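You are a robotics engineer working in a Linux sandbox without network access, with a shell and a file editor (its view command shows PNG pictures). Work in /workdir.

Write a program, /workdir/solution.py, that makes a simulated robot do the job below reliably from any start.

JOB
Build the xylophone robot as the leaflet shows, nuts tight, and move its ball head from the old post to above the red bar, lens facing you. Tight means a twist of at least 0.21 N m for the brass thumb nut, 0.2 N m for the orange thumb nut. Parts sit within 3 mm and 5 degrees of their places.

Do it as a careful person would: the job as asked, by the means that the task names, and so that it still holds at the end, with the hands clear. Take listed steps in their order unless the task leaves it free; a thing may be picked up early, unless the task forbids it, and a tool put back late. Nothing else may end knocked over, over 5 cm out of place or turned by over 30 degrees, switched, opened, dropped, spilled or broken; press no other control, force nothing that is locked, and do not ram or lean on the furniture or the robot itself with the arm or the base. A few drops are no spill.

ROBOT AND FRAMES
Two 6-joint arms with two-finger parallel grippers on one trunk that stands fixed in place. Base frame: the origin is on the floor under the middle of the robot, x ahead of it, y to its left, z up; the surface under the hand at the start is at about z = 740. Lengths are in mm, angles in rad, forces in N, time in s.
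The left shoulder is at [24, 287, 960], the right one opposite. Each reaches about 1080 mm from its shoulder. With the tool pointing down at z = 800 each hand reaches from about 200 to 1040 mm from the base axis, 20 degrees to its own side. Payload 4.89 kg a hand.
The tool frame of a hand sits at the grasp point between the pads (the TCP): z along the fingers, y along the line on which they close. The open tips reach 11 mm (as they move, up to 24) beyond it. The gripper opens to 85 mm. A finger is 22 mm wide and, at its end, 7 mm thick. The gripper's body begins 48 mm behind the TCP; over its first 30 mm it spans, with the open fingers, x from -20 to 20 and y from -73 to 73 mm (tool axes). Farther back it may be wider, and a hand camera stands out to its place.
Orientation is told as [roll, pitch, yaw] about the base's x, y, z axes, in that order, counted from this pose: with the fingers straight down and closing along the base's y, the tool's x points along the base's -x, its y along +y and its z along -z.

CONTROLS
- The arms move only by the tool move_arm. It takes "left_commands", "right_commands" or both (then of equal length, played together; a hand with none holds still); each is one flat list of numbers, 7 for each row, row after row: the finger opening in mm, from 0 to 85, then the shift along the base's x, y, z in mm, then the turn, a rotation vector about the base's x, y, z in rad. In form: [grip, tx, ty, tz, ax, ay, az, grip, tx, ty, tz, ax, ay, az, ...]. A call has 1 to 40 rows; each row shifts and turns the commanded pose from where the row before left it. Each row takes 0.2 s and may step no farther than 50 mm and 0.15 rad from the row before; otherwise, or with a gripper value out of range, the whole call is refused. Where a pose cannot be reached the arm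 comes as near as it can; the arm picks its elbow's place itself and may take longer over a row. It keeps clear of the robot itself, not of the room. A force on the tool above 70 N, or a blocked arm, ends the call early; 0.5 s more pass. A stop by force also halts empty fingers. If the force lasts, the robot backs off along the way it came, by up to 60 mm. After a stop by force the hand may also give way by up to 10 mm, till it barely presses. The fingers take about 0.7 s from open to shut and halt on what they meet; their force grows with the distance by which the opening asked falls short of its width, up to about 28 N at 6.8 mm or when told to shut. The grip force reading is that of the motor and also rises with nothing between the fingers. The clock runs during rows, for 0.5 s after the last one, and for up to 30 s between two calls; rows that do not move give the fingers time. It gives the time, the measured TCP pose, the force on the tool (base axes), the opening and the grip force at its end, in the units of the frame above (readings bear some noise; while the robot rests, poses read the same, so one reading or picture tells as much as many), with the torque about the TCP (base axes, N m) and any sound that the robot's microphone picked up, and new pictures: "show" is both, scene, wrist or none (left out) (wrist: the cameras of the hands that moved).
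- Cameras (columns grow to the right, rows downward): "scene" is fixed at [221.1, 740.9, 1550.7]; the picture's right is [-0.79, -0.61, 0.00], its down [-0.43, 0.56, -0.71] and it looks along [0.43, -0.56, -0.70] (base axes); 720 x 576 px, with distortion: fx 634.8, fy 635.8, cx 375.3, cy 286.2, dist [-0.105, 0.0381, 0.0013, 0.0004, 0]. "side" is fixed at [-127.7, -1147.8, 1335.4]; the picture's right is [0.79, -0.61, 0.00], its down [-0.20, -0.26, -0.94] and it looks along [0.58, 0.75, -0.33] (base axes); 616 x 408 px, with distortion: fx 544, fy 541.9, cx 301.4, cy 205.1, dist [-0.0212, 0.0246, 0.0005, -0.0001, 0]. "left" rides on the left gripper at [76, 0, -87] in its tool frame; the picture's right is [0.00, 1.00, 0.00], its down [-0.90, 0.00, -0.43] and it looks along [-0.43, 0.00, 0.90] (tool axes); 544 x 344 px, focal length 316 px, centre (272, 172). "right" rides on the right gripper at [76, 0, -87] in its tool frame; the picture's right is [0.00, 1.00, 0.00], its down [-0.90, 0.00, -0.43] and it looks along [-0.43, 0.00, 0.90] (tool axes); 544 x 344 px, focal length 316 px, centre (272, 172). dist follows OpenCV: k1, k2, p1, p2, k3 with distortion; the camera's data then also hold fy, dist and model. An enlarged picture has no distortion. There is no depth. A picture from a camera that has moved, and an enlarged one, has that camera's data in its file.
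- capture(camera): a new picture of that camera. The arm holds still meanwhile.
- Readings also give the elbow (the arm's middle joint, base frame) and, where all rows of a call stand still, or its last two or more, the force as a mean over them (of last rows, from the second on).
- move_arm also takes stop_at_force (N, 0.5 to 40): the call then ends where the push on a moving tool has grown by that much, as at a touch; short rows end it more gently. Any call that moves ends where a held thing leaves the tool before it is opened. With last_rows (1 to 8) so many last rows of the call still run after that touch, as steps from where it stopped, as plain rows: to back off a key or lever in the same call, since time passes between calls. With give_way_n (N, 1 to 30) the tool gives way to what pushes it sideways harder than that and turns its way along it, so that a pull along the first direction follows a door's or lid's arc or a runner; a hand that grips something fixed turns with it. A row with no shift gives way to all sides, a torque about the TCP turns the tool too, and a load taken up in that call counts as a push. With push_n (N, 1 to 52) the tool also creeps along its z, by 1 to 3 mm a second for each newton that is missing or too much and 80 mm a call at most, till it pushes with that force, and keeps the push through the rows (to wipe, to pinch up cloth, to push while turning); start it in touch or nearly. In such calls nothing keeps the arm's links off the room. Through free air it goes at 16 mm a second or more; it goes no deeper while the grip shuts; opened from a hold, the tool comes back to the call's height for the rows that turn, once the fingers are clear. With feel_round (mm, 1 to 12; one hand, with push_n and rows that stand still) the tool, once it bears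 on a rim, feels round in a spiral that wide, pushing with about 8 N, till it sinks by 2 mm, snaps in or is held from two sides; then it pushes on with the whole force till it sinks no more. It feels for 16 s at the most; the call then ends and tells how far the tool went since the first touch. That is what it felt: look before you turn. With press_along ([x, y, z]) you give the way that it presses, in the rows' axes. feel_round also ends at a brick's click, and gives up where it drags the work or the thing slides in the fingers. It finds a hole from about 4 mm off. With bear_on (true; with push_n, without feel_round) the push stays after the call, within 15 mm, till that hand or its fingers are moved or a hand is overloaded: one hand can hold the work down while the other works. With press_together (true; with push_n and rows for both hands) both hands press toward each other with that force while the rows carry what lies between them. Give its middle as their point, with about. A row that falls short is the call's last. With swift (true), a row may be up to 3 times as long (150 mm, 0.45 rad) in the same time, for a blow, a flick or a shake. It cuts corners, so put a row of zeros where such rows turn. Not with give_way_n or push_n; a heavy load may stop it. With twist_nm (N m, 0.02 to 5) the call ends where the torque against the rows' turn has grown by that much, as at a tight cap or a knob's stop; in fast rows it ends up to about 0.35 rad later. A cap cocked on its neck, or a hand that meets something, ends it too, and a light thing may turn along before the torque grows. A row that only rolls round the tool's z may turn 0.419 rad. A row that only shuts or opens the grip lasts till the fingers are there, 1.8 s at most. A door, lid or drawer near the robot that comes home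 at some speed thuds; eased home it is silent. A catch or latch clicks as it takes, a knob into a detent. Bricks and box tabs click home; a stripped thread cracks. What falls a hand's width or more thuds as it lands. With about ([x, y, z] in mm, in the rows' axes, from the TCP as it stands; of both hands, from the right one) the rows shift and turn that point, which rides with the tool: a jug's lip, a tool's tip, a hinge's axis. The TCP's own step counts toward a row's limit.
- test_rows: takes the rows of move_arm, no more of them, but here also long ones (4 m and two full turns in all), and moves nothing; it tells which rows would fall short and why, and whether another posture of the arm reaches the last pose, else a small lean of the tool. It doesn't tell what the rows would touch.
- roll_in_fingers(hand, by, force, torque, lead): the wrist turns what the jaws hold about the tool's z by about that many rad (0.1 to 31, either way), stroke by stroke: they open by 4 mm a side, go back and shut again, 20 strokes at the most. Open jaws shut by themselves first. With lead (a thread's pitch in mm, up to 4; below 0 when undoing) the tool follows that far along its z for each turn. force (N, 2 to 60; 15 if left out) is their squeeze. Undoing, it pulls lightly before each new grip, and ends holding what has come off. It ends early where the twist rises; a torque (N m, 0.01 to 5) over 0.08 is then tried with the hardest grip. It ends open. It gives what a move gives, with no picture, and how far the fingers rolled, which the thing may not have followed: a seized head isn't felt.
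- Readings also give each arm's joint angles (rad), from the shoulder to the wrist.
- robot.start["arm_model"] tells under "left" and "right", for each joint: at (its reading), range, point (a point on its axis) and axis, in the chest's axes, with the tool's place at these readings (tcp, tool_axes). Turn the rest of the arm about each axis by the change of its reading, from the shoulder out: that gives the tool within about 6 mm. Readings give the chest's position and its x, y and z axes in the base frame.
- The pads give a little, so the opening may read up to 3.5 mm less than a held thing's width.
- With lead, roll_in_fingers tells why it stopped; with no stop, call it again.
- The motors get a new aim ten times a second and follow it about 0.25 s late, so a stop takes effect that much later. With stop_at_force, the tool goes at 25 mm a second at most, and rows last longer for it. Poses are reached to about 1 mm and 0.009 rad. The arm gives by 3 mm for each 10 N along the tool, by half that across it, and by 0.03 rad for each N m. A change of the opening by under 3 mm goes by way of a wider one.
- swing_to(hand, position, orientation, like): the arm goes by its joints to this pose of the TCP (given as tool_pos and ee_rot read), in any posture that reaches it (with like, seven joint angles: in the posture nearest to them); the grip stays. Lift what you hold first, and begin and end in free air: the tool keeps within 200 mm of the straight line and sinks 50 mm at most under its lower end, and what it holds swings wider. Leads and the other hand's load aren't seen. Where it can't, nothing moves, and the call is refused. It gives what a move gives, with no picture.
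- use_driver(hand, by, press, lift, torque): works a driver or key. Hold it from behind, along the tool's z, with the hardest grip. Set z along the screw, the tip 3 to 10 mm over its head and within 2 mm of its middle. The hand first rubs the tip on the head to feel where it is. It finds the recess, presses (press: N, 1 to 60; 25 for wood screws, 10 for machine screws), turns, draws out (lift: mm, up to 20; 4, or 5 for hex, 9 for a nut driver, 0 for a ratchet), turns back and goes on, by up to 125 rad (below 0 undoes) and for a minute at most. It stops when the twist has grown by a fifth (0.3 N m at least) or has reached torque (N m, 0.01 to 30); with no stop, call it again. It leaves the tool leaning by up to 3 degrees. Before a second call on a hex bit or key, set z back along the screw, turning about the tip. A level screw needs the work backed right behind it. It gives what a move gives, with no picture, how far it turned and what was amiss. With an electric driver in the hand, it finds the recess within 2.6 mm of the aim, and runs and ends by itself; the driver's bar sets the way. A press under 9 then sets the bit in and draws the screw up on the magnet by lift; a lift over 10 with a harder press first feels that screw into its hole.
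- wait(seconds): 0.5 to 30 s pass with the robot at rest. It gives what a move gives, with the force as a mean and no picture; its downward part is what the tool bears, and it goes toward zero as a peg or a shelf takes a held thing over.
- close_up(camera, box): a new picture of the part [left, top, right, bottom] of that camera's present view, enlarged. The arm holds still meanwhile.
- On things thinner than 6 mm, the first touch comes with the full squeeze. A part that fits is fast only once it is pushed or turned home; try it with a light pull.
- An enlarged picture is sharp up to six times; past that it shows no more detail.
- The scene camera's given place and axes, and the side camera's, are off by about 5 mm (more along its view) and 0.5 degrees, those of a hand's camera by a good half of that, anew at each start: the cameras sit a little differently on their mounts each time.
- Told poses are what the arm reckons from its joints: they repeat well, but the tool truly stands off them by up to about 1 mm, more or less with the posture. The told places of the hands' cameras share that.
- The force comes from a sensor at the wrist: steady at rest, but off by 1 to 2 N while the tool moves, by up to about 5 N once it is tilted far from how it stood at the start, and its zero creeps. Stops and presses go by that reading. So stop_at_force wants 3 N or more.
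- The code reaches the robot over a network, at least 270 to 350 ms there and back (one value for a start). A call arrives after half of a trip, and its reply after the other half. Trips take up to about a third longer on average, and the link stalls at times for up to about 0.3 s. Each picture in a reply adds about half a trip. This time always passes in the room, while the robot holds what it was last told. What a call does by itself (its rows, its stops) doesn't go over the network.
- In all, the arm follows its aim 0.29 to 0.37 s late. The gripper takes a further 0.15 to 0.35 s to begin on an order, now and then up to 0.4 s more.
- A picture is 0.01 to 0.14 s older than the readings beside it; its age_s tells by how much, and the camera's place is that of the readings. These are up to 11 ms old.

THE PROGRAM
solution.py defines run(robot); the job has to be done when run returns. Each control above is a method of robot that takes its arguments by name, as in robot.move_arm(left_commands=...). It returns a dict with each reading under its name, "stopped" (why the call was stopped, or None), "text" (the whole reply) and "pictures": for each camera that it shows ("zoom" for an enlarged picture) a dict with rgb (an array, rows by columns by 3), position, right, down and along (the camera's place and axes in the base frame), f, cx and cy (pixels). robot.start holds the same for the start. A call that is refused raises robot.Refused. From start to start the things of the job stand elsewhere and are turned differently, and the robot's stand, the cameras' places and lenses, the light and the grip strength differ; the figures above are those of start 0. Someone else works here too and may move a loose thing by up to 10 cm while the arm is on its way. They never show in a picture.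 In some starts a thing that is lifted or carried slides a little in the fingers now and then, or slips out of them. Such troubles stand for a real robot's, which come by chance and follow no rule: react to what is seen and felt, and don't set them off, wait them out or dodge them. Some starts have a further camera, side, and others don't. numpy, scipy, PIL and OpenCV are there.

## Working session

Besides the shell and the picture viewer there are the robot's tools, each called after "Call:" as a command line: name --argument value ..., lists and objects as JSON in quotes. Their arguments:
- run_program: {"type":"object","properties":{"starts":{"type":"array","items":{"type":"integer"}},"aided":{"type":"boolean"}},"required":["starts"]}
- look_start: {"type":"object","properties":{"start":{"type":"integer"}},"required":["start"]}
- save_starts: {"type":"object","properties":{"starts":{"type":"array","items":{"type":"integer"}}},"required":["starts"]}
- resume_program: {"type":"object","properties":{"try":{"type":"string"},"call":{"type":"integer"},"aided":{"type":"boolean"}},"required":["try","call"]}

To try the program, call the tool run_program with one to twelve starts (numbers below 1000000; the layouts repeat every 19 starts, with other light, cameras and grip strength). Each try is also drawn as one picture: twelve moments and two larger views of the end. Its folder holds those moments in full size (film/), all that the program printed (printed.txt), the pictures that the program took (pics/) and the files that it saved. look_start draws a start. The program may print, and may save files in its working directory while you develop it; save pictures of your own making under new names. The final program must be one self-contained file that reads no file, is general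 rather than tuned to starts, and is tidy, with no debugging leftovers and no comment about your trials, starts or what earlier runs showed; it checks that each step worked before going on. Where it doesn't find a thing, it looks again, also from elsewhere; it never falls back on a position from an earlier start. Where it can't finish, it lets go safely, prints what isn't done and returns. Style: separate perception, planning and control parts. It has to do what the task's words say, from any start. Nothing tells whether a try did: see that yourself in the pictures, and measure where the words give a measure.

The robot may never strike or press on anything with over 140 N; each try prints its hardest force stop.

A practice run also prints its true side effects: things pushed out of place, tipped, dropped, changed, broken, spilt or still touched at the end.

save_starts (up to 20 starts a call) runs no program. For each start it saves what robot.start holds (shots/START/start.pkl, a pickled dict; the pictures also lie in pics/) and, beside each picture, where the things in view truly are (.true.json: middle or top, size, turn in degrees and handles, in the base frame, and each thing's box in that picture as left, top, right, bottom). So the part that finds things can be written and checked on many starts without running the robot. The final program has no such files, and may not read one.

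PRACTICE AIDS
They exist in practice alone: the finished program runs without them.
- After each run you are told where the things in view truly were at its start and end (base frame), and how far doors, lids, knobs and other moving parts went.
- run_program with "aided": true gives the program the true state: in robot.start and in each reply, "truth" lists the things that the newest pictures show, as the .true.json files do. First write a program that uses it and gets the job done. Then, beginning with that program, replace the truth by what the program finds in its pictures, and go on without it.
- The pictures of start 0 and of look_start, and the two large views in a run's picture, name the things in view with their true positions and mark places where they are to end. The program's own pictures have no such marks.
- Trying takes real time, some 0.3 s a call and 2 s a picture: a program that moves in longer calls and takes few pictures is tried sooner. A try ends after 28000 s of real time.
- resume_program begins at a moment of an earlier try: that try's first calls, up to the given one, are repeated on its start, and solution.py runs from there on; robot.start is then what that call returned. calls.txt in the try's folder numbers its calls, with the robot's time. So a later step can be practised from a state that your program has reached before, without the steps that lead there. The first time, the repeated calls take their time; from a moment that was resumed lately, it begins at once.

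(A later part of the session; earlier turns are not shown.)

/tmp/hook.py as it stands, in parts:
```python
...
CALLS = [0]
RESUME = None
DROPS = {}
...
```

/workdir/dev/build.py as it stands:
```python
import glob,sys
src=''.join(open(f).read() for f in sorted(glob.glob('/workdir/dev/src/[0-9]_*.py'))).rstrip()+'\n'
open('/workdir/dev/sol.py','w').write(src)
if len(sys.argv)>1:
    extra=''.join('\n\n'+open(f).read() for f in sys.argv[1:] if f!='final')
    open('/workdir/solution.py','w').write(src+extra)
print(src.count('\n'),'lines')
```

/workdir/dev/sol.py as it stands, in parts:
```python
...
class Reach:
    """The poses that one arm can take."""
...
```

Call:
run_program --starts '[1003,1022,1041,1010,1011,1012,1013,1014]'

```text
start 1003: the program ran to its end; ended at 1019 s after 338 calls; force stops 0; side effects: none; picture: runs/040_start1003/film.png
truly, at the start (base frame, mm): neck column middle [672.0, -250.0, 767.0], turned -29.0 degrees; lower neck link middle [459.0, 26.0, 758.0], turned 131.0 degrees; upper neck link middle [563.0, -48.0, 758.0], turned 98.0 degrees; head collar middle [667.0, -142.0, 746.0], turned 63.0 degrees; ball head middle [790.0, -21.0, 832.0], turned 180.0 degrees; striker carriage middle [493.0, 261.0, 755.0], turned 140.0 degrees; striker solenoid middle [517.0, 633.0, 760.0], turned -30.0 degrees; striker mallet middle [520.0, 365.0, 757.0], turned -95.0 degrees; striker carriage middle [703.0, 613.0, 755.0], turned 101.0 degrees; striker solenoid middle [829.0, 381.0, 760.0], turned -147.0 degrees; striker mallet middle [525.0, 427.0, 757.0], turned -95.0 degrees; striker carriage middle [907.0, 564.0, 755.0], turned -119.0 degrees; striker solenoid middle [682.0, 399.0, 760.0], turned 97.0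 degrees; striker mallet middle [530.0, 488.0, 757.0], turned -95.0 degrees; brass thumb nut middle [811.0, -371.0, 747.0], turned -24.0 degrees; orange thumb nut middle [944.0, -255.0, 747.0], turned -72.0 degrees
truly, at the end (base frame, mm): neck column middle [785.0, 84.0, 807.0], turned -14.0 degrees; lower neck link middle [756.0, 54.0, 853.0], turned -136.0 degrees; upper neck link middle [696.0, 55.0, 865.0], turned 134.0 degrees; head collar middle [666.0, 85.0, 865.0], turned 47.0 degrees; ball head middle [666.0, 85.0, 897.0], turned -90.0 degrees; striker carriage middle [789.0, 314.0, 795.0], turned -90.0 degrees; striker solenoid middle [806.0, 249.0, 815.0], turned -29.0 degrees; striker mallet middle [726.0, 315.0, 801.0], turned -91.0 degrees; striker carriage middle [789.0, 249.0, 795.0], turned -90.0 degrees; striker solenoid middle [805.0, 315.0, 815.0], turned -173.0 degrees; striker mallet middle [726.0, 249.0, 801.0], turned -91.0 degrees; striker carriage middle [789.0, 183.0, 795.0], turned -90.0 degrees; striker solenoid middle [805.0, 184.0, 815.0], turned 98.0 degrees; striker mallet middle [726.0, 183.0, 801.0], turned -90.0 degrees; brass thumb nut middle [786.0, 84.0, 854.0], turned -38.0 degrees; orange thumb nut middle [725.0, 24.0, 866.0], turned -117.0 degrees
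the xylophone robot is built

start 1022: the program ran to its end; ended at 1146 s after 386 calls; force stops 0; side effects: none; picture: runs/040_start1022/film.png
truly, at the start (base frame, mm): neck column middle [672.0, -250.0, 767.0], turned -29.0 degrees; lower neck link middle [459.0, 26.0, 758.0], turned 131.0 degrees; upper neck link middle [563.0, -48.0, 758.0], turned 98.0 degrees; head collar middle [667.0, -141.0, 746.0], turned 64.0 degrees; ball head middle [790.0, -21.0, 832.0], turned 180.0 degrees; striker carriage middle [493.0, 261.0, 755.0], turned 140.0 degrees; striker solenoid middle [516.0, 633.0, 760.0], turned -30.0 degrees; striker mallet middle [520.0, 365.0, 757.0], turned -95.0 degrees; striker carriage middle [703.0, 613.0, 755.0], turned 101.0 degrees; striker solenoid middle [829.0, 382.0, 760.0], turned -147.0 degrees; striker mallet middle [525.0, 427.0, 757.0], turned -95.0 degrees; striker carriage middle [906.0, 564.0, 755.0], turned -119.0 degrees; striker solenoid middle [682.0, 400.0, 760.0], turned 97.0 degrees; striker mallet middle [530.0, 489.0, 757.0], turned -95.0 degrees; brass thumb nut middle [811.0, -371.0, 747.0], turned -24.0 degrees; orange thumb nut middle [944.0, -255.0, 747.0], turned -72.0 degrees
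truly, at the end (base frame, mm): neck column middle [786.0, 83.0, 807.0], turned -6.0 degrees; lower neck link middle [756.0, 54.0, 853.0], turned -136.0 degrees; upper neck link middle [696.0, 55.0, 865.0], turned 134.0 degrees; head collar middle [667.0, 85.0, 865.0], turned 29.0 degrees; ball head middle [665.0, 86.0, 897.0], turned -90.0 degrees; striker carriage middle [789.0, 315.0, 795.0], turned -91.0 degrees; striker solenoid middle [805.0, 249.0, 815.0], turned -30.0 degrees; striker mallet middle [726.0, 315.0, 801.0], turned -90.0 degrees; striker carriage middle [789.0, 249.0, 795.0], turned -90.0 degrees; striker solenoid middle [806.0, 315.0, 815.0], turned -175.0 degrees; striker mallet middle [726.0, 250.0, 801.0], turned -91.0 degrees; striker carriage middle [789.0, 183.0, 795.0], turned -90.0 degrees; striker solenoid middle [805.0, 183.0, 815.0], turned 97.0 degrees; striker mallet middle [726.0, 184.0, 801.0], turned -91.0 degrees; brass thumb nut middle [786.0, 84.0, 854.0], turned -37.0 degrees; orange thumb nut middle [725.0, 25.0, 866.0], turned -129.0 degrees
the carriage slipped out of the fingers
the carriage slipped out of the fingers
the xylophone robot is built

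start 1041: the program ran to its end; ended at 1174 s after 396 calls; force stops 0; side effects: none; picture: runs/040_start1041/film.png
truly, at the start (base frame, mm): neck column middle [672.0, -250.0, 767.0], turned -29.0 degrees; lower neck link middle [459.0, 26.0, 758.0], turned 131.0 degrees; upper neck link middle [563.0, -48.0, 758.0], turned 98.0 degrees; head collar middle [667.0, -142.0, 746.0], turned 63.0 degrees; ball head middle [790.0, -21.0, 832.0], turned 180.0 degrees; striker carriage middle [493.0, 261.0, 755.0], turned 140.0 degrees; striker solenoid middle [517.0, 633.0, 760.0], turned -30.0 degrees; striker mallet middle [520.0, 365.0, 757.0], turned -95.0 degrees; striker carriage middle [703.0, 613.0, 755.0], turned 101.0 degrees; striker solenoid middle [829.0, 381.0, 760.0], turned -147.0 degrees; striker mallet middle [525.0, 427.0, 757.0], turned -95.0 degrees; striker carriage middle [907.0, 564.0, 755.0], turned -119.0 degrees; striker solenoid middle [682.0, 399.0, 760.0], turned 97.0 degrees; striker mallet middle [530.0, 488.0, 757.0], turned -95.0 degrees; brass thumb nut middle [811.0, -371.0, 747.0], turned -24.0 degrees; orange thumb nut middle [944.0, -255.0, 747.0], turned -72.0 degrees
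truly, at the end (base frame, mm): neck column middle [787.0, 83.0, 807.0], turned -8.0 degrees; lower neck link middle [756.0, 54.0, 853.0], turned -136.0 degrees; upper neck link middle [696.0, 55.0, 865.0], turned 134.0 degrees; head collar middle [667.0, 85.0, 865.0], turned 51.0 degrees; ball head middle [665.0, 85.0, 897.0], turned -90.0 degrees; striker carriage middle [789.0, 315.0, 795.0], turned -90.0 degrees; striker solenoid middle [806.0, 315.0, 815.0], turned -30.0 degrees; striker mallet middle [725.0, 315.0, 801.0], turned -90.0 degrees; striker carriage middle [789.0, 249.0, 795.0], turned -90.0 degrees; striker solenoid middle [806.0, 182.0, 815.0], turned -175.0 degrees; striker mallet middle [726.0, 249.0, 801.0], turned -90.0 degrees; striker carriage middle [789.0, 183.0, 795.0], turned -90.0 degrees; striker solenoid middle [805.0, 250.0, 815.0], turned 98.0 degrees; striker mallet middle [726.0, 182.0, 801.0], turned -90.0 degrees; brass thumb nut middle [786.0, 84.0, 854.0], turned -39.0 degrees; orange thumb nut middle [725.0, 25.0, 866.0], turned -117.0 degrees
the carriage slipped out of the fingers
the xylophone robot is built

start 1010: the program ran to its end; ended at 1000 s after 341 calls; force stops 0; side effects: none; picture: runs/040_start1010/film.png
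truly, at the start (base frame, mm): neck column middle [943.0, -437.0, 767.0], turned 147.0 degrees; lower neck link middle [399.0, -143.0, 758.0], turned -57.0 degrees; upper neck link middle [669.0, -522.0, 758.0], turned -83.0 degrees; head collar middle [815.0, -183.0, 746.0], turned 88.0 degrees; ball head middle [740.0, -221.0, 832.0], turned 180.0 degrees; striker carriage middle [601.0, 410.0, 755.0], turned 136.0 degrees; striker solenoid middle [812.0, -46.0, 760.0], turned -76.0 degrees; striker mallet middle [576.0, 191.0, 757.0], turned -99.0 degrees; striker carriage middle [686.0, 436.0, 755.0], turned -160.0 degrees; striker solenoid middle [839.0, 401.0, 760.0], turned 141.0 degrees; striker mallet middle [586.0, 252.0, 757.0], turned -99.0 degrees; striker carriage middle [872.0, 265.0, 755.0], turned 129.0 degrees; striker solenoid middle [724.0, 263.0, 760.0], turned -105.0 degrees; striker mallet middle [597.0, 313.0, 757.0], turned -99.0 degrees; brass thumb nut middle [578.0, -530.0, 747.0], turned 37.0 degrees; orange thumb nut middle [846.0, -336.0, 747.0], turned -77.0 degrees
truly, at the end (base frame, mm): neck column middle [736.0, -116.0, 807.0], turned 162.0 degrees; lower neck link middle [706.0, -146.0, 853.0], turned -135.0 degrees; upper neck link middle [646.0, -146.0, 865.0], turned 134.0 degrees; head collar middle [616.0, -116.0, 865.0], turned 30.0 degrees; ball head middle [615.0, -115.0, 897.0], turned -90.0 degrees; striker carriage middle [739.0, 49.0, 795.0], turned -90.0 degrees; striker solenoid middle [755.0, 49.0, 815.0], turned -67.0 degrees; striker mallet middle [676.0, 50.0, 801.0], turned -91.0 degrees; striker carriage middle [739.0, -17.0, 795.0], turned -90.0 degrees; striker solenoid middle [756.0, 115.0, 815.0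], turned 137.0 degrees; striker mallet middle [676.0, -16.0, 801.0], turned -90.0 degrees; striker carriage middle [739.0, 115.0, 795.0], turned -90.0 degrees; striker solenoid middle [756.0, -17.0, 815.0], turned -116.0 degrees; striker mallet middle [676.0, 115.0, 801.0], turned -91.0 degrees; brass thumb nut middle [736.0, -116.0, 854.0], turned 19.0 degrees; orange thumb nut middle [676.0, -176.0, 866.0], turned -65.0 degrees
the lower link is not as it was seen
the xylophone robot is built

start 1011: the program ran to its end; ended at 1053 s after 367 calls; force stops 0; side effects: none; picture: runs/040_start1011/film.png
truly, at the start (base frame, mm): neck column middle [784.0, -261.0, 767.0], turned 136.0 degrees; lower neck link middle [728.0, -381.0, 758.0], turned 0.0 degrees; upper neck link middle [759.0, -324.0, 758.0], turned -175.0 degrees; head collar middle [902.0, -396.0, 746.0], turned -12.0 degrees; ball head middle [790.0, -171.0, 832.0], turned 180.0 degrees; striker carriage middle [846.0, 224.0, 755.0], turned -174.0 degrees; striker solenoid middle [838.0, 153.0, 760.0], turned 87.0 degrees; striker mallet middle [580.0, 235.0, 757.0], turned -78.0 degrees; striker carriage middle [855.0, 347.0, 755.0], turned -88.0 degrees; striker solenoid middle [591.0, 433.0, 760.0], turned -129.0 degrees; striker mallet middle [568.0, 296.0, 757.0], turned -78.0 degrees; striker carriage middle [753.0, 385.0, 755.0], turned -174.0 degrees; striker solenoid middle [701.0, 434.0, 760.0], turned 40.0 degrees; striker mallet middle [555.0, 357.0, 757.0], turned -78.0 degrees; brass thumb nut middle [1001.0, -371.0, 747.0], turned 163.0 degrees; orange thumb nut middle [497.0, -245.0, 747.0], turned 77.0 degrees
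truly, at the end (base frame, mm): neck column middle [786.0, -67.0, 807.0], turned 128.0 degrees; lower neck link middle [756.0, -96.0, 853.0], turned -136.0 degrees; upper neck link middle [696.0, -96.0, 865.0], turned 134.0 degrees; head collar middle [667.0, -65.0, 865.0], turned 5.0 degrees; ball head middle [665.0, -65.0, 897.0], turned -90.0 degrees; striker carriage middle [789.0, 165.0, 795.0], turned -90.0 degrees; striker solenoid middle [806.0, 165.0, 815.0], turned 90.0 degrees; striker mallet middle [726.0, 165.0, 801.0], turned -90.0 degrees; striker carriage middle [789.0, 33.0, 795.0], turned -90.0 degrees; striker solenoid middle [806.0, 33.0, 815.0], turned -145.0 degrees; striker mallet middle [726.0, 99.0, 801.0], turned -90.0 degrees; striker carriage middle [789.0, 99.0, 795.0], turned -90.0 degrees; striker solenoid middle [806.0, 99.0, 815.0], turned 41.0 degrees; striker mallet middle [726.0, 33.0, 801.0], turned -91.0 degrees; brass thumb nut middle [786.0, -66.0, 854.0], turned 159.0 degrees; orange thumb nut middle [726.0, -126.0, 866.0], turned -19.0 degrees
the column is not as it was seen
the fingers did not close on the orange nut
the xylophone robot is built

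start 1012: the program ran to its end; ended at 1051 s after 376 calls; force stops 0; side effects: none; picture: runs/040_start1012/film.png
truly, at the start (base frame, mm): neck column middle [844.0, 43.0, 767.0], turned -79.0 degrees; lower neck link middle [767.0, -231.0, 758.0], turned -38.0 degrees; upper neck link middle [780.0, -375.0, 758.0], turned -132.0 degrees; head collar middle [674.0, -321.0, 746.0], turned -109.0 degrees; ball head middle [790.0, -121.0, 832.0], turned 180.0 degrees; striker carriage middle [921.0, 318.0, 755.0], turned 85.0 degrees; striker solenoid middle [506.0, 58.0, 760.0], turned -30.0 degrees; striker mallet middle [611.0, 301.0, 757.0], turned -97.0 degrees; striker carriage middle [909.0, 408.0, 755.0], turned -96.0 degrees; striker solenoid middle [590.0, 223.0, 760.0], turned -14.0 degrees; striker mallet middle [619.0, 363.0, 757.0], turned -97.0 degrees; striker carriage middle [756.0, 533.0, 755.0], turned -21.0 degrees; striker solenoid middle [763.0, 288.0, 760.0], turned -151.0 degrees; striker mallet middle [626.0, 424.0, 757.0], turned -97.0 degrees; brass thumb nut middle [855.0, -158.0, 747.0], turned 106.0 degrees; orange thumb nut middle [621.0, -354.0, 747.0], turned 164.0 degrees
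truly, at the end (base frame, mm): neck column middle [787.0, -16.0, 807.0], turned -93.0 degrees; lower neck link middle [756.0, -46.0, 853.0], turned -136.0 degrees; upper neck link middle [696.0, -46.0, 865.0], turned 134.0 degrees; head collar middle [667.0, -16.0, 865.0], turned -124.0 degrees; ball head middle [666.0, -15.0, 897.0], turned -90.0 degrees; striker carriage middle [789.0, 215.0, 795.0], turned -90.0 degrees; striker solenoid middle [805.0, 149.0, 815.0], turned -15.0 degrees; striker mallet middle [726.0, 83.0, 801.0], turned -91.0 degrees; striker carriage middle [789.0, 83.0, 795.0], turned -90.0 degrees; striker solenoid middle [806.0, 215.0, 815.0], turned -13.0 degrees; striker mallet middle [726.0, 215.0, 801.0], turned -91.0 degrees; striker carriage middle [789.0, 149.0, 795.0], turned -90.0 degrees; striker solenoid middle [806.0, 83.0, 815.0], turned -74.0 degrees; striker mallet middle [726.0, 149.0, 801.0], turned -91.0 degrees; brass thumb nut middle [786.0, -16.0, 854.0], turned -38.0 degrees; orange thumb nut middle [726.0, -76.0, 866.0], turned -167.0 degrees
the xylophone robot is built

start 1013: the program ran to its end; ended at 1080 s after 366 calls; force stops 0; side effects: none; picture: runs/040_start1013/film.png
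truly, at the start (base frame, mm): neck column middle [841.0, 46.0, 767.0], turned 29.0 degrees; lower neck link middle [867.0, -192.0, 758.0], turned -175.0 degrees; upper neck link middle [549.0, -254.0, 758.0], turned 99.0 degrees; head collar middle [946.0, -381.0, 746.0], turned -169.0 degrees; ball head middle [790.0, -71.0, 832.0], turned 180.0 degrees; striker carriage middle [466.0, 207.0, 755.0], turned -70.0 degrees; striker solenoid middle [556.0, 274.0, 760.0], turned 23.0 degrees; striker mallet middle [656.0, 343.0, 757.0], turned -92.0 degrees; striker carriage middle [764.0, 388.0, 755.0], turned -9.0 degrees; striker solenoid middle [947.0, 447.0, 760.0], turned 167.0 degrees; striker mallet middle [658.0, 405.0, 757.0], turned -92.0 degrees; striker carriage middle [471.0, 410.0, 755.0], turned 95.0 degrees; striker solenoid middle [460.0, 334.0, 760.0], turned -151.0 degrees; striker mallet middle [661.0, 467.0, 757.0], turned -92.0 degrees; brass thumb nut middle [666.0, -157.0, 747.0], turned 167.0 degrees; orange thumb nut middle [731.0, -365.0, 747.0], turned -112.0 degrees
truly, at the end (base frame, mm): neck column middle [786.0, 33.0, 807.0], turned 6.0 degrees; lower neck link middle [756.0, 4.0, 853.0], turned -136.0 degrees; upper neck link middle [696.0, 5.0, 865.0], turned 134.0 degrees; head collar middle [667.0, 36.0, 865.0], turned -142.0 degrees; ball head middle [665.0, 36.0, 897.0], turned -90.0 degrees; striker carriage middle [789.0, 199.0, 795.0], turned -90.0 degrees; striker solenoid middle [805.0, 132.0, 815.0], turned -71.0 degrees; striker mallet middle [726.0, 133.0, 801.0], turned -91.0 degrees; striker carriage middle [789.0, 132.0, 795.0], turned -90.0 degrees; striker solenoid middle [806.0, 199.0, 815.0], turned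 173.0 degrees; striker mallet middle [726.0, 200.0, 801.0], turned -91.0 degrees; striker carriage middle [789.0, 264.0, 795.0], turned -90.0 degrees; striker solenoid middle [805.0, 265.0, 815.0], turned -153.0 degrees; striker mallet middle [726.0, 264.0, 801.0], turned -91.0 degrees; brass thumb nut middle [786.0, 34.0, 854.0], turned 105.0 degrees; orange thumb nut middle [725.0, -26.0, 866.0], turned -85.0 degrees
the xylophone robot is built

start 1014: the program ran to its end; ended at 1057 s after 378 calls; force stops 0; side effects: none; picture: runs/040_start1014/film.png
truly, at the start (base frame, mm): neck column middle [735.0, -435.0, 767.0], turned -78.0 degrees; lower neck link middle [406.0, -51.0, 758.0], turned 168.0 degrees; upper neck link middle [573.0, -317.0, 758.0], turned 88.0 degrees; head collar middle [704.0, -222.0, 746.0], turned 161.0 degrees; ball head middle [740.0, -171.0, 832.0], turned 180.0 degrees; striker carriage middle [486.0, 461.0, 755.0], turned -140.0 degrees; striker solenoid middle [409.0, 67.0, 760.0], turned -83.0 degrees; striker mallet middle [526.0, 262.0, 757.0], turned -85.0 degrees; striker carriage middle [761.0, 358.0, 755.0], turned -67.0 degrees; striker solenoid middle [751.0, 303.0, 760.0], turned 81.0 degrees; striker mallet middle [520.0, 324.0, 757.0], turned -85.0 degrees; striker carriage middle [379.0, 241.0, 755.0], turned -25.0 degrees; striker solenoid middle [799.0, 71.0, 760.0], turned -153.0 degrees; striker mallet middle [514.0, 385.0, 757.0], turned -85.0 degrees; brass thumb nut middle [843.0, -204.0, 747.0], turned 84.0 degrees; orange thumb nut middle [374.0, -114.0, 747.0], turned 145.0 degrees
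truly, at the end (base frame, mm): neck column middle [736.0, -66.0, 807.0], turned -63.0 degrees; lower neck link middle [706.0, -96.0, 853.0], turned -135.0 degrees; upper neck link middle [646.0, -96.0, 865.0], turned 134.0 degrees; head collar middle [617.0, -65.0, 865.0], turned 83.0 degrees; ball head middle [615.0, -65.0, 897.0], turned -90.0 degrees; striker carriage middle [739.0, 99.0, 795.0], turned -90.0 degrees; striker solenoid middle [756.0, 165.0, 815.0], turned -70.0 degrees; striker mallet middle [675.0, 33.0, 801.0], turned -90.0 degrees; striker carriage middle [738.0, 33.0, 795.0], turned -90.0 degrees; striker solenoid middle [755.0, 34.0, 815.0], turned 64.0 degrees; striker mallet middle [676.0, 99.0, 801.0], turned -90.0 degrees; striker carriage middle [739.0, 165.0, 795.0], turned -90.0 degrees; striker solenoid middle [755.0, 99.0, 815.0], turned -168.0 degrees; striker mallet middle [676.0, 165.0, 801.0], turned -90.0 degrees; brass thumb nut middle [736.0, -66.0, 854.0], turned 24.0 degrees; orange thumb nut middle [676.0, -126.0, 866.0], turned 100.0 degrees
the xylophone robot is built
```

```bash
cd /workdir; for s in 1003 1022 1041; do echo == $s; L=runs/040_start$s/log.txt; n=$(grep -n "STEP brass nut" $L | cut -d: -f1); tail -n +$n $L | grep -E "STEP|take|plan |set_down|PRINT|inserted|ROLL|roll_in" | cut -c1-175 | head -24; done; for s in 1010 1011; do echo == $s;  grep -B4 -A6 PRINT runs/040_start$s/log.txt | cut -c1-200 | head -40; done
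```

```text
== 1003
[237] STEP brass nut cpu 57 t 465.0
[240]  take right brass nut [  21.88 -454.72    0.  ] rpy[ 0.   0.  -0.2] sure 0.84 cost 2.2 w 29 open 43 lean 0.00
[252]   inserted True off [ 0.9  -0.19  6.23] rpy[-0.43 -0.38  0.18] F [1.6 1.4 4.7]
[253]    roll_in_fingers right {'hand': 'right', 'by': 31, 'lead': 1.25, 'torque': 0.3} t 565.9 pos [785.7, 83.9, 876.7] F [-0.3, 0.6, 0.3] w 41.9 stop: None heard: None
[253]    ROLL [-0.09, -0.04, 0.0] {'time': 565.9, 'fingers rolled': 18.151, 'strokes': 7}
[254]    roll_in_fingers right {'hand': 'right', 'by': 31, 'lead': 1.25, 'torque': 0.3} t 630.5 pos [786.6, 83.5, 874.6] F [-0.5, 0.8, 0.1] w 41.9 stop: None heard: None
[254]    ROLL [-0.13, -0.07, 0.0] {'time': 630.5, 'fingers rolled': 15.708, 'strokes': 6}
[255]    roll_in_fingers right {'hand': 'right', 'by': 31, 'lead': 1.25, 'torque': 0.3} t 668.6 pos [786.0, 83.9, 873.8] F [-0.7, 0.4, 0.1] w 41.9 stop: the twist at the wrist
[255]    ROLL [-0.08, -0.09, -0.01] {'time': 668.6, 'fingers rolled': 4.328, 'strokes': 4}
[256]    roll_in_fingers right {'hand': 'right', 'by': 1, 'lead': 1.25, 'torque': 0.4} t 681.4 pos [786.0, 83.9, 873.8] F [-0.4, 0.5, 0.1] w 41.9 stop: the twist at the wrist 
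[256]    ROLL [-0.08, -0.05, -0.02] {'time': 681.4, 'fingers rolled': 0.0, 'strokes': 2}
[259] STEP upper link cpu 59 t 683.2
[262]  take left upper link [-217.75 -174.11    0.  ] rpy[ 0.    0.   97.95] sure 0.71 cost 2.3 w 28 open 42 lean 0.00
[274]   inserted True off [0.56 0.12 0.67] rpy[-0.1  -0.12  0.02] F [0.8 0.3 4.7]
[278] STEP orange nut cpu 61 t 722.5
[281]  take right orange nut [ 155.2  -340.11    0.  ] rpy[ 0.    0.   -0.16] sure 0.81 cost 4.0 w 25.5 open 39 lean 0.00
[293]   inserted True off [0.13 0.31 5.36] rpy[-0.01  0.21  0.05] F [1.3 1.1 3.8]
[294]    roll_in_fingers right {'hand': 'right', 'by': 31, 'lead': 1.0, 'torque': 0.3} t 822.8 pos [725.1, 24.8, 889.3] F [-0.6, -0.2, 0.5] w 38.1 stop: None heard: None
[294]    ROLL [0.01, -0.08, 0.0] {'time': 822.8, 'fingers rolled': 18.151, 'strokes': 7}
[295]    roll_in_fingers right {'hand': 'right', 'by': 31, 'lead': 1.0, 'torque': 0.3} t 886.3 pos [725.4, 24.3, 887.2] F [-0.6, 0.0, 0.6] w 37.2 stop: None heard: None
[295]    ROLL [-0.03, -0.08, 0.0] {'time': 886.3, 'fingers rolled': 15.708, 'strokes': 6}
[296]    roll_in_fingers right {'hand': 'right', 'by': 31, 'lead': 1.0, 'torque': 0.3} t 923.5 pos [725.4, 24.6, 887.5] F [-0.9, 0.0, 0.3] w 37.2 stop: the twist at the wrist 
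[296]    ROLL [-0.02, -0.12, -0.01] {'time': 923.5, 'fingers rolled': 4.206, 'strokes': 4}
[297]    roll_in_fingers right {'hand': 'right', 'by': 1, 'lead': 1.0, 'torque': 0.4} t 937.1 pos [725.6, 24.6, 887.8] F [-0.8, 0.3, 0.6] w 36.3 stop: the twist at the wrist r
== 1022
[278] STEP brass nut cpu 116 t 594.7
[281]  take right brass nut [  23.76 -454.67    0.  ] rpy[ 0.    0.   -0.72] sure 0.87 cost 2.2 w 29 open 43 lean 0.00
[293]   inserted True off [0.13 0.14 8.01] rpy[-0.24 -0.16 -0.32] F [-1.6 -1.   4. ]
[294]    roll_in_fingers right {'hand': 'right', 'by': 31, 'lead': 1.25, 'torque': 0.3} t 691.9 pos [786.6, 83.3, 879.6] F [-0.8, -0.4, -1.3] w 41.9 stop: None heard: None
[294]    ROLL [0.04, -0.1, -0.01] {'time': 691.9, 'fingers rolled': 18.151, 'strokes': 7}
[295]    roll_in_fingers right {'hand': 'right', 'by': 31, 'lead': 1.25, 'torque': 0.3} t 753.9 pos [787.0, 83.3, 876.8] F [-0.2, 0.2, -1.3] w 41.9 stop: None heard: None
[295]    ROLL [-0.05, -0.02, -0.02] {'time': 753.9, 'fingers rolled': 15.708, 'strokes': 6}
[296]    roll_in_fingers right {'hand': 'right', 'by': 31, 'lead': 1.25, 'torque': 0.3} t 790.6 pos [786.5, 83.1, 876.3] F [-0.4, 0.0, -1.3] w 41.9 stop: the twist at the wris
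[296]    ROLL [0.02, -0.02, 0.0] {'time': 790.6, 'fingers rolled': 4.241, 'strokes': 4}
[297]    roll_in_fingers right {'hand': 'right', 'by': 1, 'lead': 1.25, 'torque': 0.4} t 803.5 pos [786.5, 83.2, 876.2] F [0.1, 0.3, -1.7] w 41.9 stop: the twist at the wrist 
[297]    ROLL [-0.02, 0.03, -0.03] {'time': 803.5, 'fingers rolled': 0.0, 'strokes': 2}
[300] STEP upper link cpu 118 t 805.3
[303]  take left upper link [-217.85 -173.79   -0.  ] rpy[ 0.    0.   97.93] sure 0.73 cost 2.3 w 28 open 42 lean 0.00
[316]   inserted True off [0.29 0.43 0.2 ] rpy[ 0.26 -0.19 -0.19] F [-1.9  0.   4.9]
[320] STEP orange nut cpu 120 t 846.5
[323]  take right orange nut [ 157.09 -339.46    0.  ] rpy[ 0.    0.   -0.33] sure 0.84 cost 4.0 w 25.5 open 39 lean 0.00
[335]   inserted True off [-0.38 -0.39  6.39] rpy[-0.37 -0.2  -0.04] F [1.8 1.2 4.9]
[336]    roll_in_fingers right {'hand': 'right', 'by': 31, 'lead': 1.0, 'torque': 0.3} t 946.8 pos [725.1, 24.4, 891.8] F [-0.6, -0.1, -1.4] w 37.1 stop: None heard: None
[336]    ROLL [0.01, -0.06, 0.0] {'time': 946.8, 'fingers rolled': 18.151, 'strokes': 7}
[337]    roll_in_fingers right {'hand': 'right', 'by': 31, 'lead': 1.0, 'torque': 0.3} t 1011.1 pos [725.6, 23.9, 889.9] F [-0.1, 0.9, -1.1] w 36.0 stop: None heard: None
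[337]    ROLL [-0.15, 0.01, -0.01] {'time': 1011.1, 'fingers rolled': 15.708, 'strokes': 6}
[338]    roll_in_fingers right {'hand': 'right', 'by': 31, 'lead': 1.0, 'torque': 0.3} t 1046.9 pos [726.3, 24.6, 889.1] F [-0.6, 0.9, -1.6] w 36.0 stop: the twist at the wris
[338]    ROLL [-0.12, -0.06, -0.02] {'time': 1046.9, 'fingers rolled': 4.102, 'strokes': 4}
[339]    roll_in_fingers right {'hand': 'right', 'by': 1, 'lead': 1.0, 'torque': 0.4} t 1059.6 pos [726.4, 24.6, 889.1] F [0.1, 0.2, -1.2] w 36.0 stop: the twist at the wrist 
== 1041
[282] STEP brass nut cpu 89 t 577.2
[285]  take right brass nut [  25.27 -454.45   -0.  ] rpy[0.   0.   0.15] sure 0.86 cost 2.2 w 29 open 43 lean 0.00
[297]   inserted True off [-0.3   0.14  8.21] rpy[-0.05 -0.21 -0.56] F [ 0.2 -1.   5.4]
[298]    roll_in_fingers right {'hand': 'right', 'by': 31, 'lead': 1.25, 'torque': 0.3} t 677.7 pos [786.7, 83.7, 878.8] F [0.9, -0.5, -0.5] w 42.1 stop: None heard: None
[298]    ROLL [0.09, 0.14, 0.01] {'time': 677.7, 'fingers rolled': 18.151, 'strokes': 7}
[299]    roll_in_fingers right {'hand': 'right', 'by': 31, 'lead': 1.25, 'torque': 0.3} t 743.5 pos [785.7, 83.3, 876.5] F [1.5, -0.3, 0.0] w 42.4 stop: None heard: None
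[299]    ROLL [0.07, 0.18, -0.02] {'time': 743.5, 'fingers rolled': 15.708, 'strokes': 6}
[300]    roll_in_fingers right {'hand': 'right', 'by': 31, 'lead': 1.25, 'torque': 0.3} t 781.4 pos [786.1, 84.0, 875.2] F [1.9, -0.5, -0.6] w 42.4 stop: the twist at the wris
[300]    ROLL [0.08, 0.23, -0.01] {'time': 781.4, 'fingers rolled': 4.154, 'strokes': 4}
[301]    roll_in_fingers right {'hand': 'right', 'by': 1, 'lead': 1.25, 'torque': 0.4} t 798.1 pos [786.2, 83.3, 875.1] F [0.9, -0.1, 0.2] w 42.9 stop: None heard: None
[301]    ROLL [0.03, 0.11, 0.0] {'time': 798.1, 'fingers rolled': 0.995, 'strokes': 3}
[302]    roll_in_fingers right {'hand': 'right', 'by': 31, 'lead': 1.25, 'torque': 0.3} t 814.5 pos [786.4, 83.5, 875.1] F [1.5, -0.2, 0.1] w 44.5 stop: the twist at the wrist
[302]    ROLL [0.04, 0.19, 0.02] {'time': 814.5, 'fingers rolled': 0.698, 'strokes': 2}
[305] STEP upper link cpu 91 t 816.3
[308]  take left upper link [-219.49 -171.98    0.  ] rpy[ 0.    0.   97.97] sure 0.73 cost 2.3 w 28 open 42 lean 0.00
[321]   inserted True off [0.66 0.12 0.85] rpy[0.27 0.33 0.13] F [-0.2 -0.9  3.9]
[325] STEP orange nut cpu 93 t 860.4
[328]  take right orange nut [ 157.82 -338.92    0.  ] rpy[ 0.    0.   -0.17] sure 0.84 cost 4.0 w 25.5 open 39 lean 0.00
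[340]   inserted True off [-0.47 -0.22  6.74] rpy[-0.08  0.21  0.13] F [ 0.1 -1.1  4.8]
[341]    roll_in_fingers right {'hand': 'right', 'by': 31, 'lead': 1.0, 'torque': 0.3} t 961.4 pos [725.7, 24.7, 890.5] F [0.7, -0.4, -1.3] w 38.5 stop: None heard: None
[341]    ROLL [0.07, 0.07, -0.01] {'time': 961.4, 'fingers rolled': 18.151, 'strokes': 7}
[342]    roll_in_fingers right {'hand': 'right', 'by': 31, 'lead': 1.0, 'torque': 0.3} t 1027.3 pos [725.3, 23.4, 887.9] F [1.7, -0.7, 0.0] w 37.2 stop: None heard: None
[342]    ROLL [0.09, 0.23, -0.02] {'time': 1027.3, 'fingers rolled': 15.708, 'strokes': 6}
[343]    roll_in_fingers right {'hand': 'right', 'by': 31, 'lead': 1.0, 'torque': 0.3} t 1064.2 pos [725.2, 24.2, 888.0] F [1.6, -0.8, -0.1] w 37.2 stop: the twist at the wris
== 1010
[213]   inserted True off [ 0.25 -0.17  0.4 ] rpy[ 0.04 -0.06  0.24] F [-0.6 -0.3  1. ]
[217]    fit_in_place column sup 0.93 seen 276 d [-0.29 -0.02  0.62] rpy[0. 0. 0.]
[217] STEP lower link cpu 59 t 414.9
[220]    review -lower link[-337.  -27.   18.] +lower link[-417.  -77.   18.]0.88
[220] PRINT the lower link is not as it was seen
[222]  take left lower link [-407.6   -35.75   -0.  ] rpy[   0.      0.   -103.32] sure 0.79 cost 2.4 w 28 open 42 lean 0.00
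[224]    move_arm left {'stop_at_force': 5} t 437.0 pos [326.0, -156.0, 765.7] F [0.2, -0.4, 0.5] w 42.1 stop: None heard: None
[226]   held [-5.24  0.   26.77] rpy[180.    -0.11   0.12] w 28.1
[228]    register [ 0.36 -0.66  0.04]
[229]    fit_in_hand lower link sup 0.98 seen 322 d [-0.05  0.04 -0.39] [0.06 0.16 0.03]
[229]  insert goal [ 0.   0.  94.1] rpy[   0.    0. -135.] base [ 735.43 -116.42  832.87]
--
[333]    move_arm right {'push_n': 9, 'give_way_n': 1.5} t 987.2 pos [616.8, -114.8, 899.7] F [0.3, 0.1, 7.9] w 55.4 stop: None heard: None
[335]    fit_in_hand head sup 0.90 seen 474 d [-0.07  0.02 -0.09] [-0.04 -0.17  0.03]
[335]   inserted True off [-0.07 -0.4   1.04] rpy[0.21 0.09 0.1 ] F [-1.9  0.1  5. ]
[340]    fit_in_place head sup 0.98 seen 544 d [0.32 0.   0.87] rpy[0.   0.   0.02]
[341] PRINT the xylophone robot is built
[341] END cpu 76
== 1011
[196]   inserted True off [ 0.96 -0.37  0.35] rpy[ 0.    0.18 -0.22] F [-6.8 -1.2 -0.8]
[200]    fit_in_place mallet sup 0.91 seen 214 d [ 0.72  0.16 -0.07] rpy[0.   0.   0.17]
[200] STEP column cpu 71 t 387.1
[203]    review -column[  -1. -194.   28.] +column[  -1. -194.   28.]0.64
[203] PRINT the column is not as it was seen
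[205]  take right column [  -1.34 -194.5     0.  ] rpy[ 0.    0.   -0.84] sure 0.62 cost 2.3 w 32 open 46 lean 0.00
[207]    move_arm right {'stop_at_force': 5} t 405.8 pos [784.2, -261.2, 798.0] F [0.1, 0.0, 0.2] w 46.4 stop: None heard: None
[209]   held [-0.03  0.   58.89] rpy[-180.     0.  -149.9] w 29.7
[212]    fit_in_hand column sup 0.89 seen 240 d [-1.38 -0.15  0.22] [-0.22 -0.1  -0.  ]
[212]  insert goal [ 0.   0.  39.1] rpy[  0.   0. -15.] base [784.84 -66.43 778.58]
[214]    move_arm right {'stop_at_force': 4} t 422.2 pos [784.7, -66.9, 838.2] F [0.1, -0.3, 0.6] w 29.7 stop: stopped in row 22 (right hand): the force on the tool changed by as much as was asked; th
--
[286]  take right orange nut [-288.84 -178.02   -0.  ] rpy[ 0.    0.   -0.33] sure 0.80 cost 3.3 w 25.5 open 39 lean 0.00
[288]    move_arm right {'stop_at_force': 5} t 735.5 pos [496.3, -244.9, 767.6] F [-0.1, 0.0, 0.3] w 39.2 stop: None heard: None
[291]   !! take the fingers did not close on the orange nut
[291]   !! take the fingers did not close on the orange nut
[291] PRINT the fingers did not close on the orange nut
[291]  search ('orange nut', 0.4) [-288.84 -178.02    7.5 ]
[297]    spot orange nut 3 117480 cpu 1 0.84 [-253. -131.    8.] up [0. 0. 1.]
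[303]    spot orange nut 9 106 cpu 3 0.83 [-253. -131.    8.] up [0. 0. 1.]
[305]  take right orange nut [-252.96 -131.04    0.  ] rpy[ 0.    0.   -0.38] sure 0.81 cost 1.7 w 25.5 open 39 lean 0.00
[307]    move_arm right {'stop_at_force': 5} t 776.8 pos [532.4, -197.5, 767.5] F [0.0, -0.2, 0.4] w 38.9 stop: None heard: None
[309]   held [ 0.25  0.   27.51] rpy[ 179.97    0.11 -104.91] w 25.9
--
[359]    move_arm right {'push_n': 9, 'give_way_n': 1.5} t 1040.4 pos [666.6, -65.1, 899.6] F [0.1, 0.5, 8.2] w 55.6 stop: None heard: None
[361]    fit_in_hand head sup 0.90 seen 475 d [ 0.01 -0.05  0.05] [0.08 0.06 0.05]
[361]   inserted True off [0.08 0.32 1.28] rpy[ 0.08  0.04 -0.35] F [-0.8  0.   5.2]
[366]    fit_in_place head sup 0.98 seen 544 d [0.47 0.37 1.13] rpy[ 0.    0.   -0.29]
[367] PRINT the xylophone robot is built
[367] END cpu 102
```

View /workdir/runs/040_start1022/film.png

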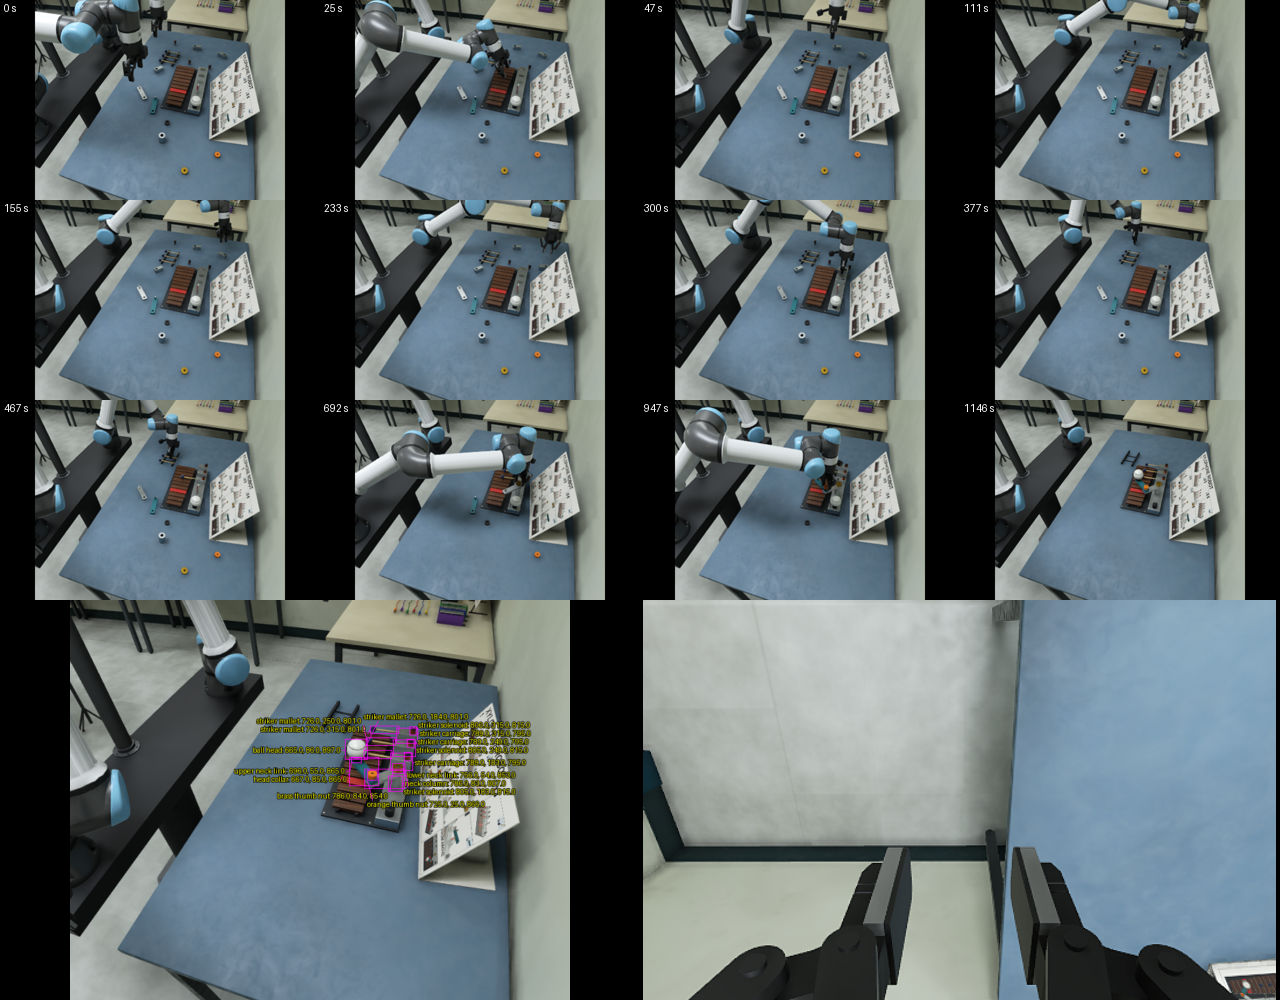

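```bash
cd /workdir; ls runs/040_start1003/ck_*; cp dev/hook.py /tmp/hook.py; sed -i "s#^RESUME = None#RESUME = '/workdir/runs/040_start1003/ck_237.pkl'#" /tmp/hook.py; cat >> /tmp/hook.py <<'EOF'
_al = Reach.allows
Reach.allows = lambda r, T, leeway=0.0: _al(r, T, leeway) and not (r.sign < 0 and T[1,3] > -90 and not leeway and T[2,3] > 100)
EOF
python3 dev/build.py /tmp/hook.py; python3 -c "import solution"
```

```text
runs/040_start1003/ck_110.pkl
runs/040_start1003/ck_126.pkl
runs/040_start1003/ck_143.pkl
runs/040_start1003/ck_162.pkl
runs/040_start1003/ck_181.pkl
runs/040_start1003/ck_201.pkl
runs/040_start1003/ck_218.pkl
runs/040_start1003/ck_237.pkl
runs/040_start1003/ck_259.pkl
runs/040_start1003/ck_278.pkl
runs/040_start1003/ck_300.pkl
runs/040_start1003/ck_317.pkl
runs/040_start1003/ck_46.pkl
runs/040_start1003/ck_62.pkl
runs/040_start1003/ck_78.pkl
runs/040_start1003/ck_94.pkl
2046 lines
```

Call:
resume_program --try "040_start1003" --call 237

```text
start 1003: the program ran to its end; ended at 1088 s after 129 calls; force stops 0; side effects: none; picture: runs/041_start1003/film.png
truly, at the start (base frame, mm): neck column middle [672.0, -250.0, 767.0], turned -29.0 degrees; lower neck link middle [459.0, 26.0, 758.0], turned 131.0 degrees; upper neck link middle [563.0, -48.0, 758.0], turned 98.0 degrees; head collar middle [667.0, -142.0, 746.0], turned 63.0 degrees; ball head middle [790.0, -21.0, 832.0], turned 180.0 degrees; striker carriage middle [493.0, 261.0, 755.0], turned 140.0 degrees; striker solenoid middle [517.0, 633.0, 760.0], turned -30.0 degrees; striker mallet middle [520.0, 365.0, 757.0], turned -95.0 degrees; striker carriage middle [703.0, 613.0, 755.0], turned 101.0 degrees; striker solenoid middle [829.0, 381.0,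 760.0], turned -147.0 degrees; striker mallet middle [525.0, 427.0, 757.0], turned -95.0 degrees; striker carriage middle [907.0, 564.0, 755.0], turned -119.0 degrees; striker solenoid middle [682.0, 399.0, 760.0], turned 97.0 degrees; striker mallet middle [530.0, 488.0, 757.0], turned -95.0 degrees; brass thumb nut middle [811.0, -371.0, 747.0], turned -24.0 degrees; orange thumb nut middle [944.0, -255.0, 747.0], turned -72.0 degrees
truly, at the end (base frame, mm): neck column middle [785.0, 84.0, 807.0], turned -14.0 degrees; lower neck link middle [756.0, 54.0, 853.0], turned -136.0 degrees; upper neck link middle [696.0, 55.0, 865.0], turned 134.0 degrees; head collar middle [667.0, 85.0, 865.0], turned 95.0 degrees; ball head middle [665.0, 85.0, 897.0], turned -90.0 degrees; striker carriage middle [789.0, 314.0, 795.0], turned -90.0 degrees; striker solenoid middle [806.0, 249.0, 815.0], turned -29.0 degrees; striker mallet middle [726.0, 315.0, 801.0], turned -91.0 degrees; striker carriage middle [789.0, 249.0, 795.0], turned -90.0 degrees; striker solenoid middle [805.0, 315.0, 815.0], turned -173.0 degrees; striker mallet middle [726.0, 249.0, 801.0], turned -91.0 degrees; striker carriage middle [789.0, 183.0, 795.0], turned -90.0 degrees; striker solenoid middle [805.0, 184.0, 815.0], turned 98.0 degrees; striker mallet middle [726.0, 183.0, 801.0], turned -90.0 degrees; brass thumb nut middle [786.0, 84.0, 854.0], turned -71.0 degrees; orange thumb nut middle [725.0, 24.0, 866.0], turned -118.0 degrees
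the xylophone robot is built
```

```bash
cd /workdir; grep -E "STEP|take|plan |set_down|PRINT|inserted" runs/041_start1003/log.txt | cut -c1-150; python3 dev/build.py final; rm -rf dev/src_v7; cp -r dev/src dev/src_v7; md5sum solution.py; python3 -m pyflakes solution.py 2>&1 | head; head -40 solution.py; grep -n "open(\|pickle\|truth\|import " solution.py
```

```text
[237] STEP brass nut cpu 1 t 466.0
[237]    plan regrasp right cost 7.7 lean 0.00 -> [-230. -270.    0.] rpy[0. 0. 0.] cpu 3
[240]    plan regrasp right cost 7.7 lean 0.00 -> [-230. -270.    0.] rpy[0. 0. 0.] cpu 4
[240]  take right brass nut [  21.69 -454.65    0.  ] rpy[0.   0.   0.66] sure 0.84 cost 2.2 w 29 open 43 lean 0.00
[244]  set_down [-230. -270.    0.] rpy[0. 0. 0.]
[253]  take left brass nut [-228.32 -271.04    0.  ] rpy[0.   0.   0.17] sure 0.86 cost 3.2 w 29 open 43 lean 0.00
[265]   inserted True off [-0.26  0.06  8.65] rpy[-0.01 -0.07 -0.15] F [ 1.6 -0.6  3.5]
[272] STEP upper link cpu 12 t 723.0
[274]  take left upper link [-217.79 -173.42    0.  ] rpy[ 0.    0.   97.97] sure 0.70 cost 2.3 w 28 open 42 lean 0.00
[284]   inserted True off [ 0.43 -0.12  0.32] rpy[-0.11  0.04  0.06] F [-0.4 -0.9 -1. ]
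[288] STEP orange nut cpu 14 t 751.9
[288]    plan regrasp right cost 9.1 lean 0.15 -> [-200. -270.    0.] rpy[0. 0. 0.] cpu 3
[291]    plan regrasp right cost 8.9 lean 0.15 -> [-200. -270.    0.] rpy[0. 0. 0.] cpu 4
[291]  take right orange nut [ 155.44 -339.87    0.  ] rpy[0.   0.   0.61] sure 0.81 cost 3.2 w 25.5 open 39 lean 0.15
[295]  set_down [-200. -270.    0.] rpy[0. 0. 0.]
[304]  take left orange nut [-199.51 -270.79    0.  ] rpy[ 0.    0.   -0.14] sure 0.83 cost 3.3 w 25.5 open 39 lean 0.00
[316]   inserted True off [-0.44 -0.03  6.49] rpy[-0.01 -0.04  0.14] F [0.7 0.2 5.1]
[323] STEP collar cpu 25 t 1009.0
[325]  take left collar [-118.68 -224.62    0.  ] rpy[0.   0.   1.42] sure 0.83 cost 2.4 w 28 open 42 lean 0.00
[337]   inserted True off [0.18 0.19 0.7 ] rpy[-0.28 -0.34 -0.34] F [0.4 0.6 5.3]
[346] STEP head cpu 28 t 1045.2
[348]  take left head [   5.12 -106.34   66.  ] rpy[ 0.    0.   90.14] sure 0.85 cost 2.9 w 56 open 70 lean 0.00
[360]   inserted True off [0.19 0.05 0.71] rpy[ 0.13 -0.4  -0.16] F [ 1.5 -1.9  2.8]
[366] PRINT the xylophone robot is built
2046 lines
17143d8d091a336683bc67d1b6fcce7c  solution.py
python3.13: No module named pyflakes
"""Builds the xylophone robot of the leaflet and moves its ball head over the red bar.

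Perception fits edge models of the parts to the hand cameras' pictures, planning picks grasps
and paths that are in reach and clear of everything seen, and control carries them out by feel.
Places are given in the bench frame: its origin is on the table under the xylophone's square
post, x points from the bars toward the beam, z up. Lengths are in mm, angles in rad.
"""
import contextlib
import functools
import itertools
from collections import namedtuple

import cv2
import numpy as np
from numpy.linalg import inv, norm
from scipy.optimize import least_squares
from scipy.spatial import ConvexHull
from scipy.spatial.transform import Rotation

# ======================================================================================
# Geometry
# ======================================================================================

X, Y, Z = np.eye(3)
PI = np.pi


def pose(place=(0, 0, 0), yaw=0.0, pitch=0.0, roll=0.0):
    T = np.eye(4)
    T[:3, :3] = Rotation.from_euler("xyz", (roll, pitch, yaw)).as_matrix()
    T[:3, 3] = place
    return T


def nudge(six):
    """The pose made of a shift and a rotation vector."""
    T = np.eye(4)
    T[:3, :3] = Rotation.from_rotvec(six[3:]).as_matrix()
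    T[:3, 3] = six[:3]
    return T
8:import contextlib
9:import functools
10:import itertools
11:from collections import namedtuple
13:import cv2
14:import numpy as np
15:from numpy.linalg import inv, norm
16:from scipy.optimize import least_squares
17:from scipy.spatial import ConvexHull
18:from scipy.spatial.transform import Rotation
```

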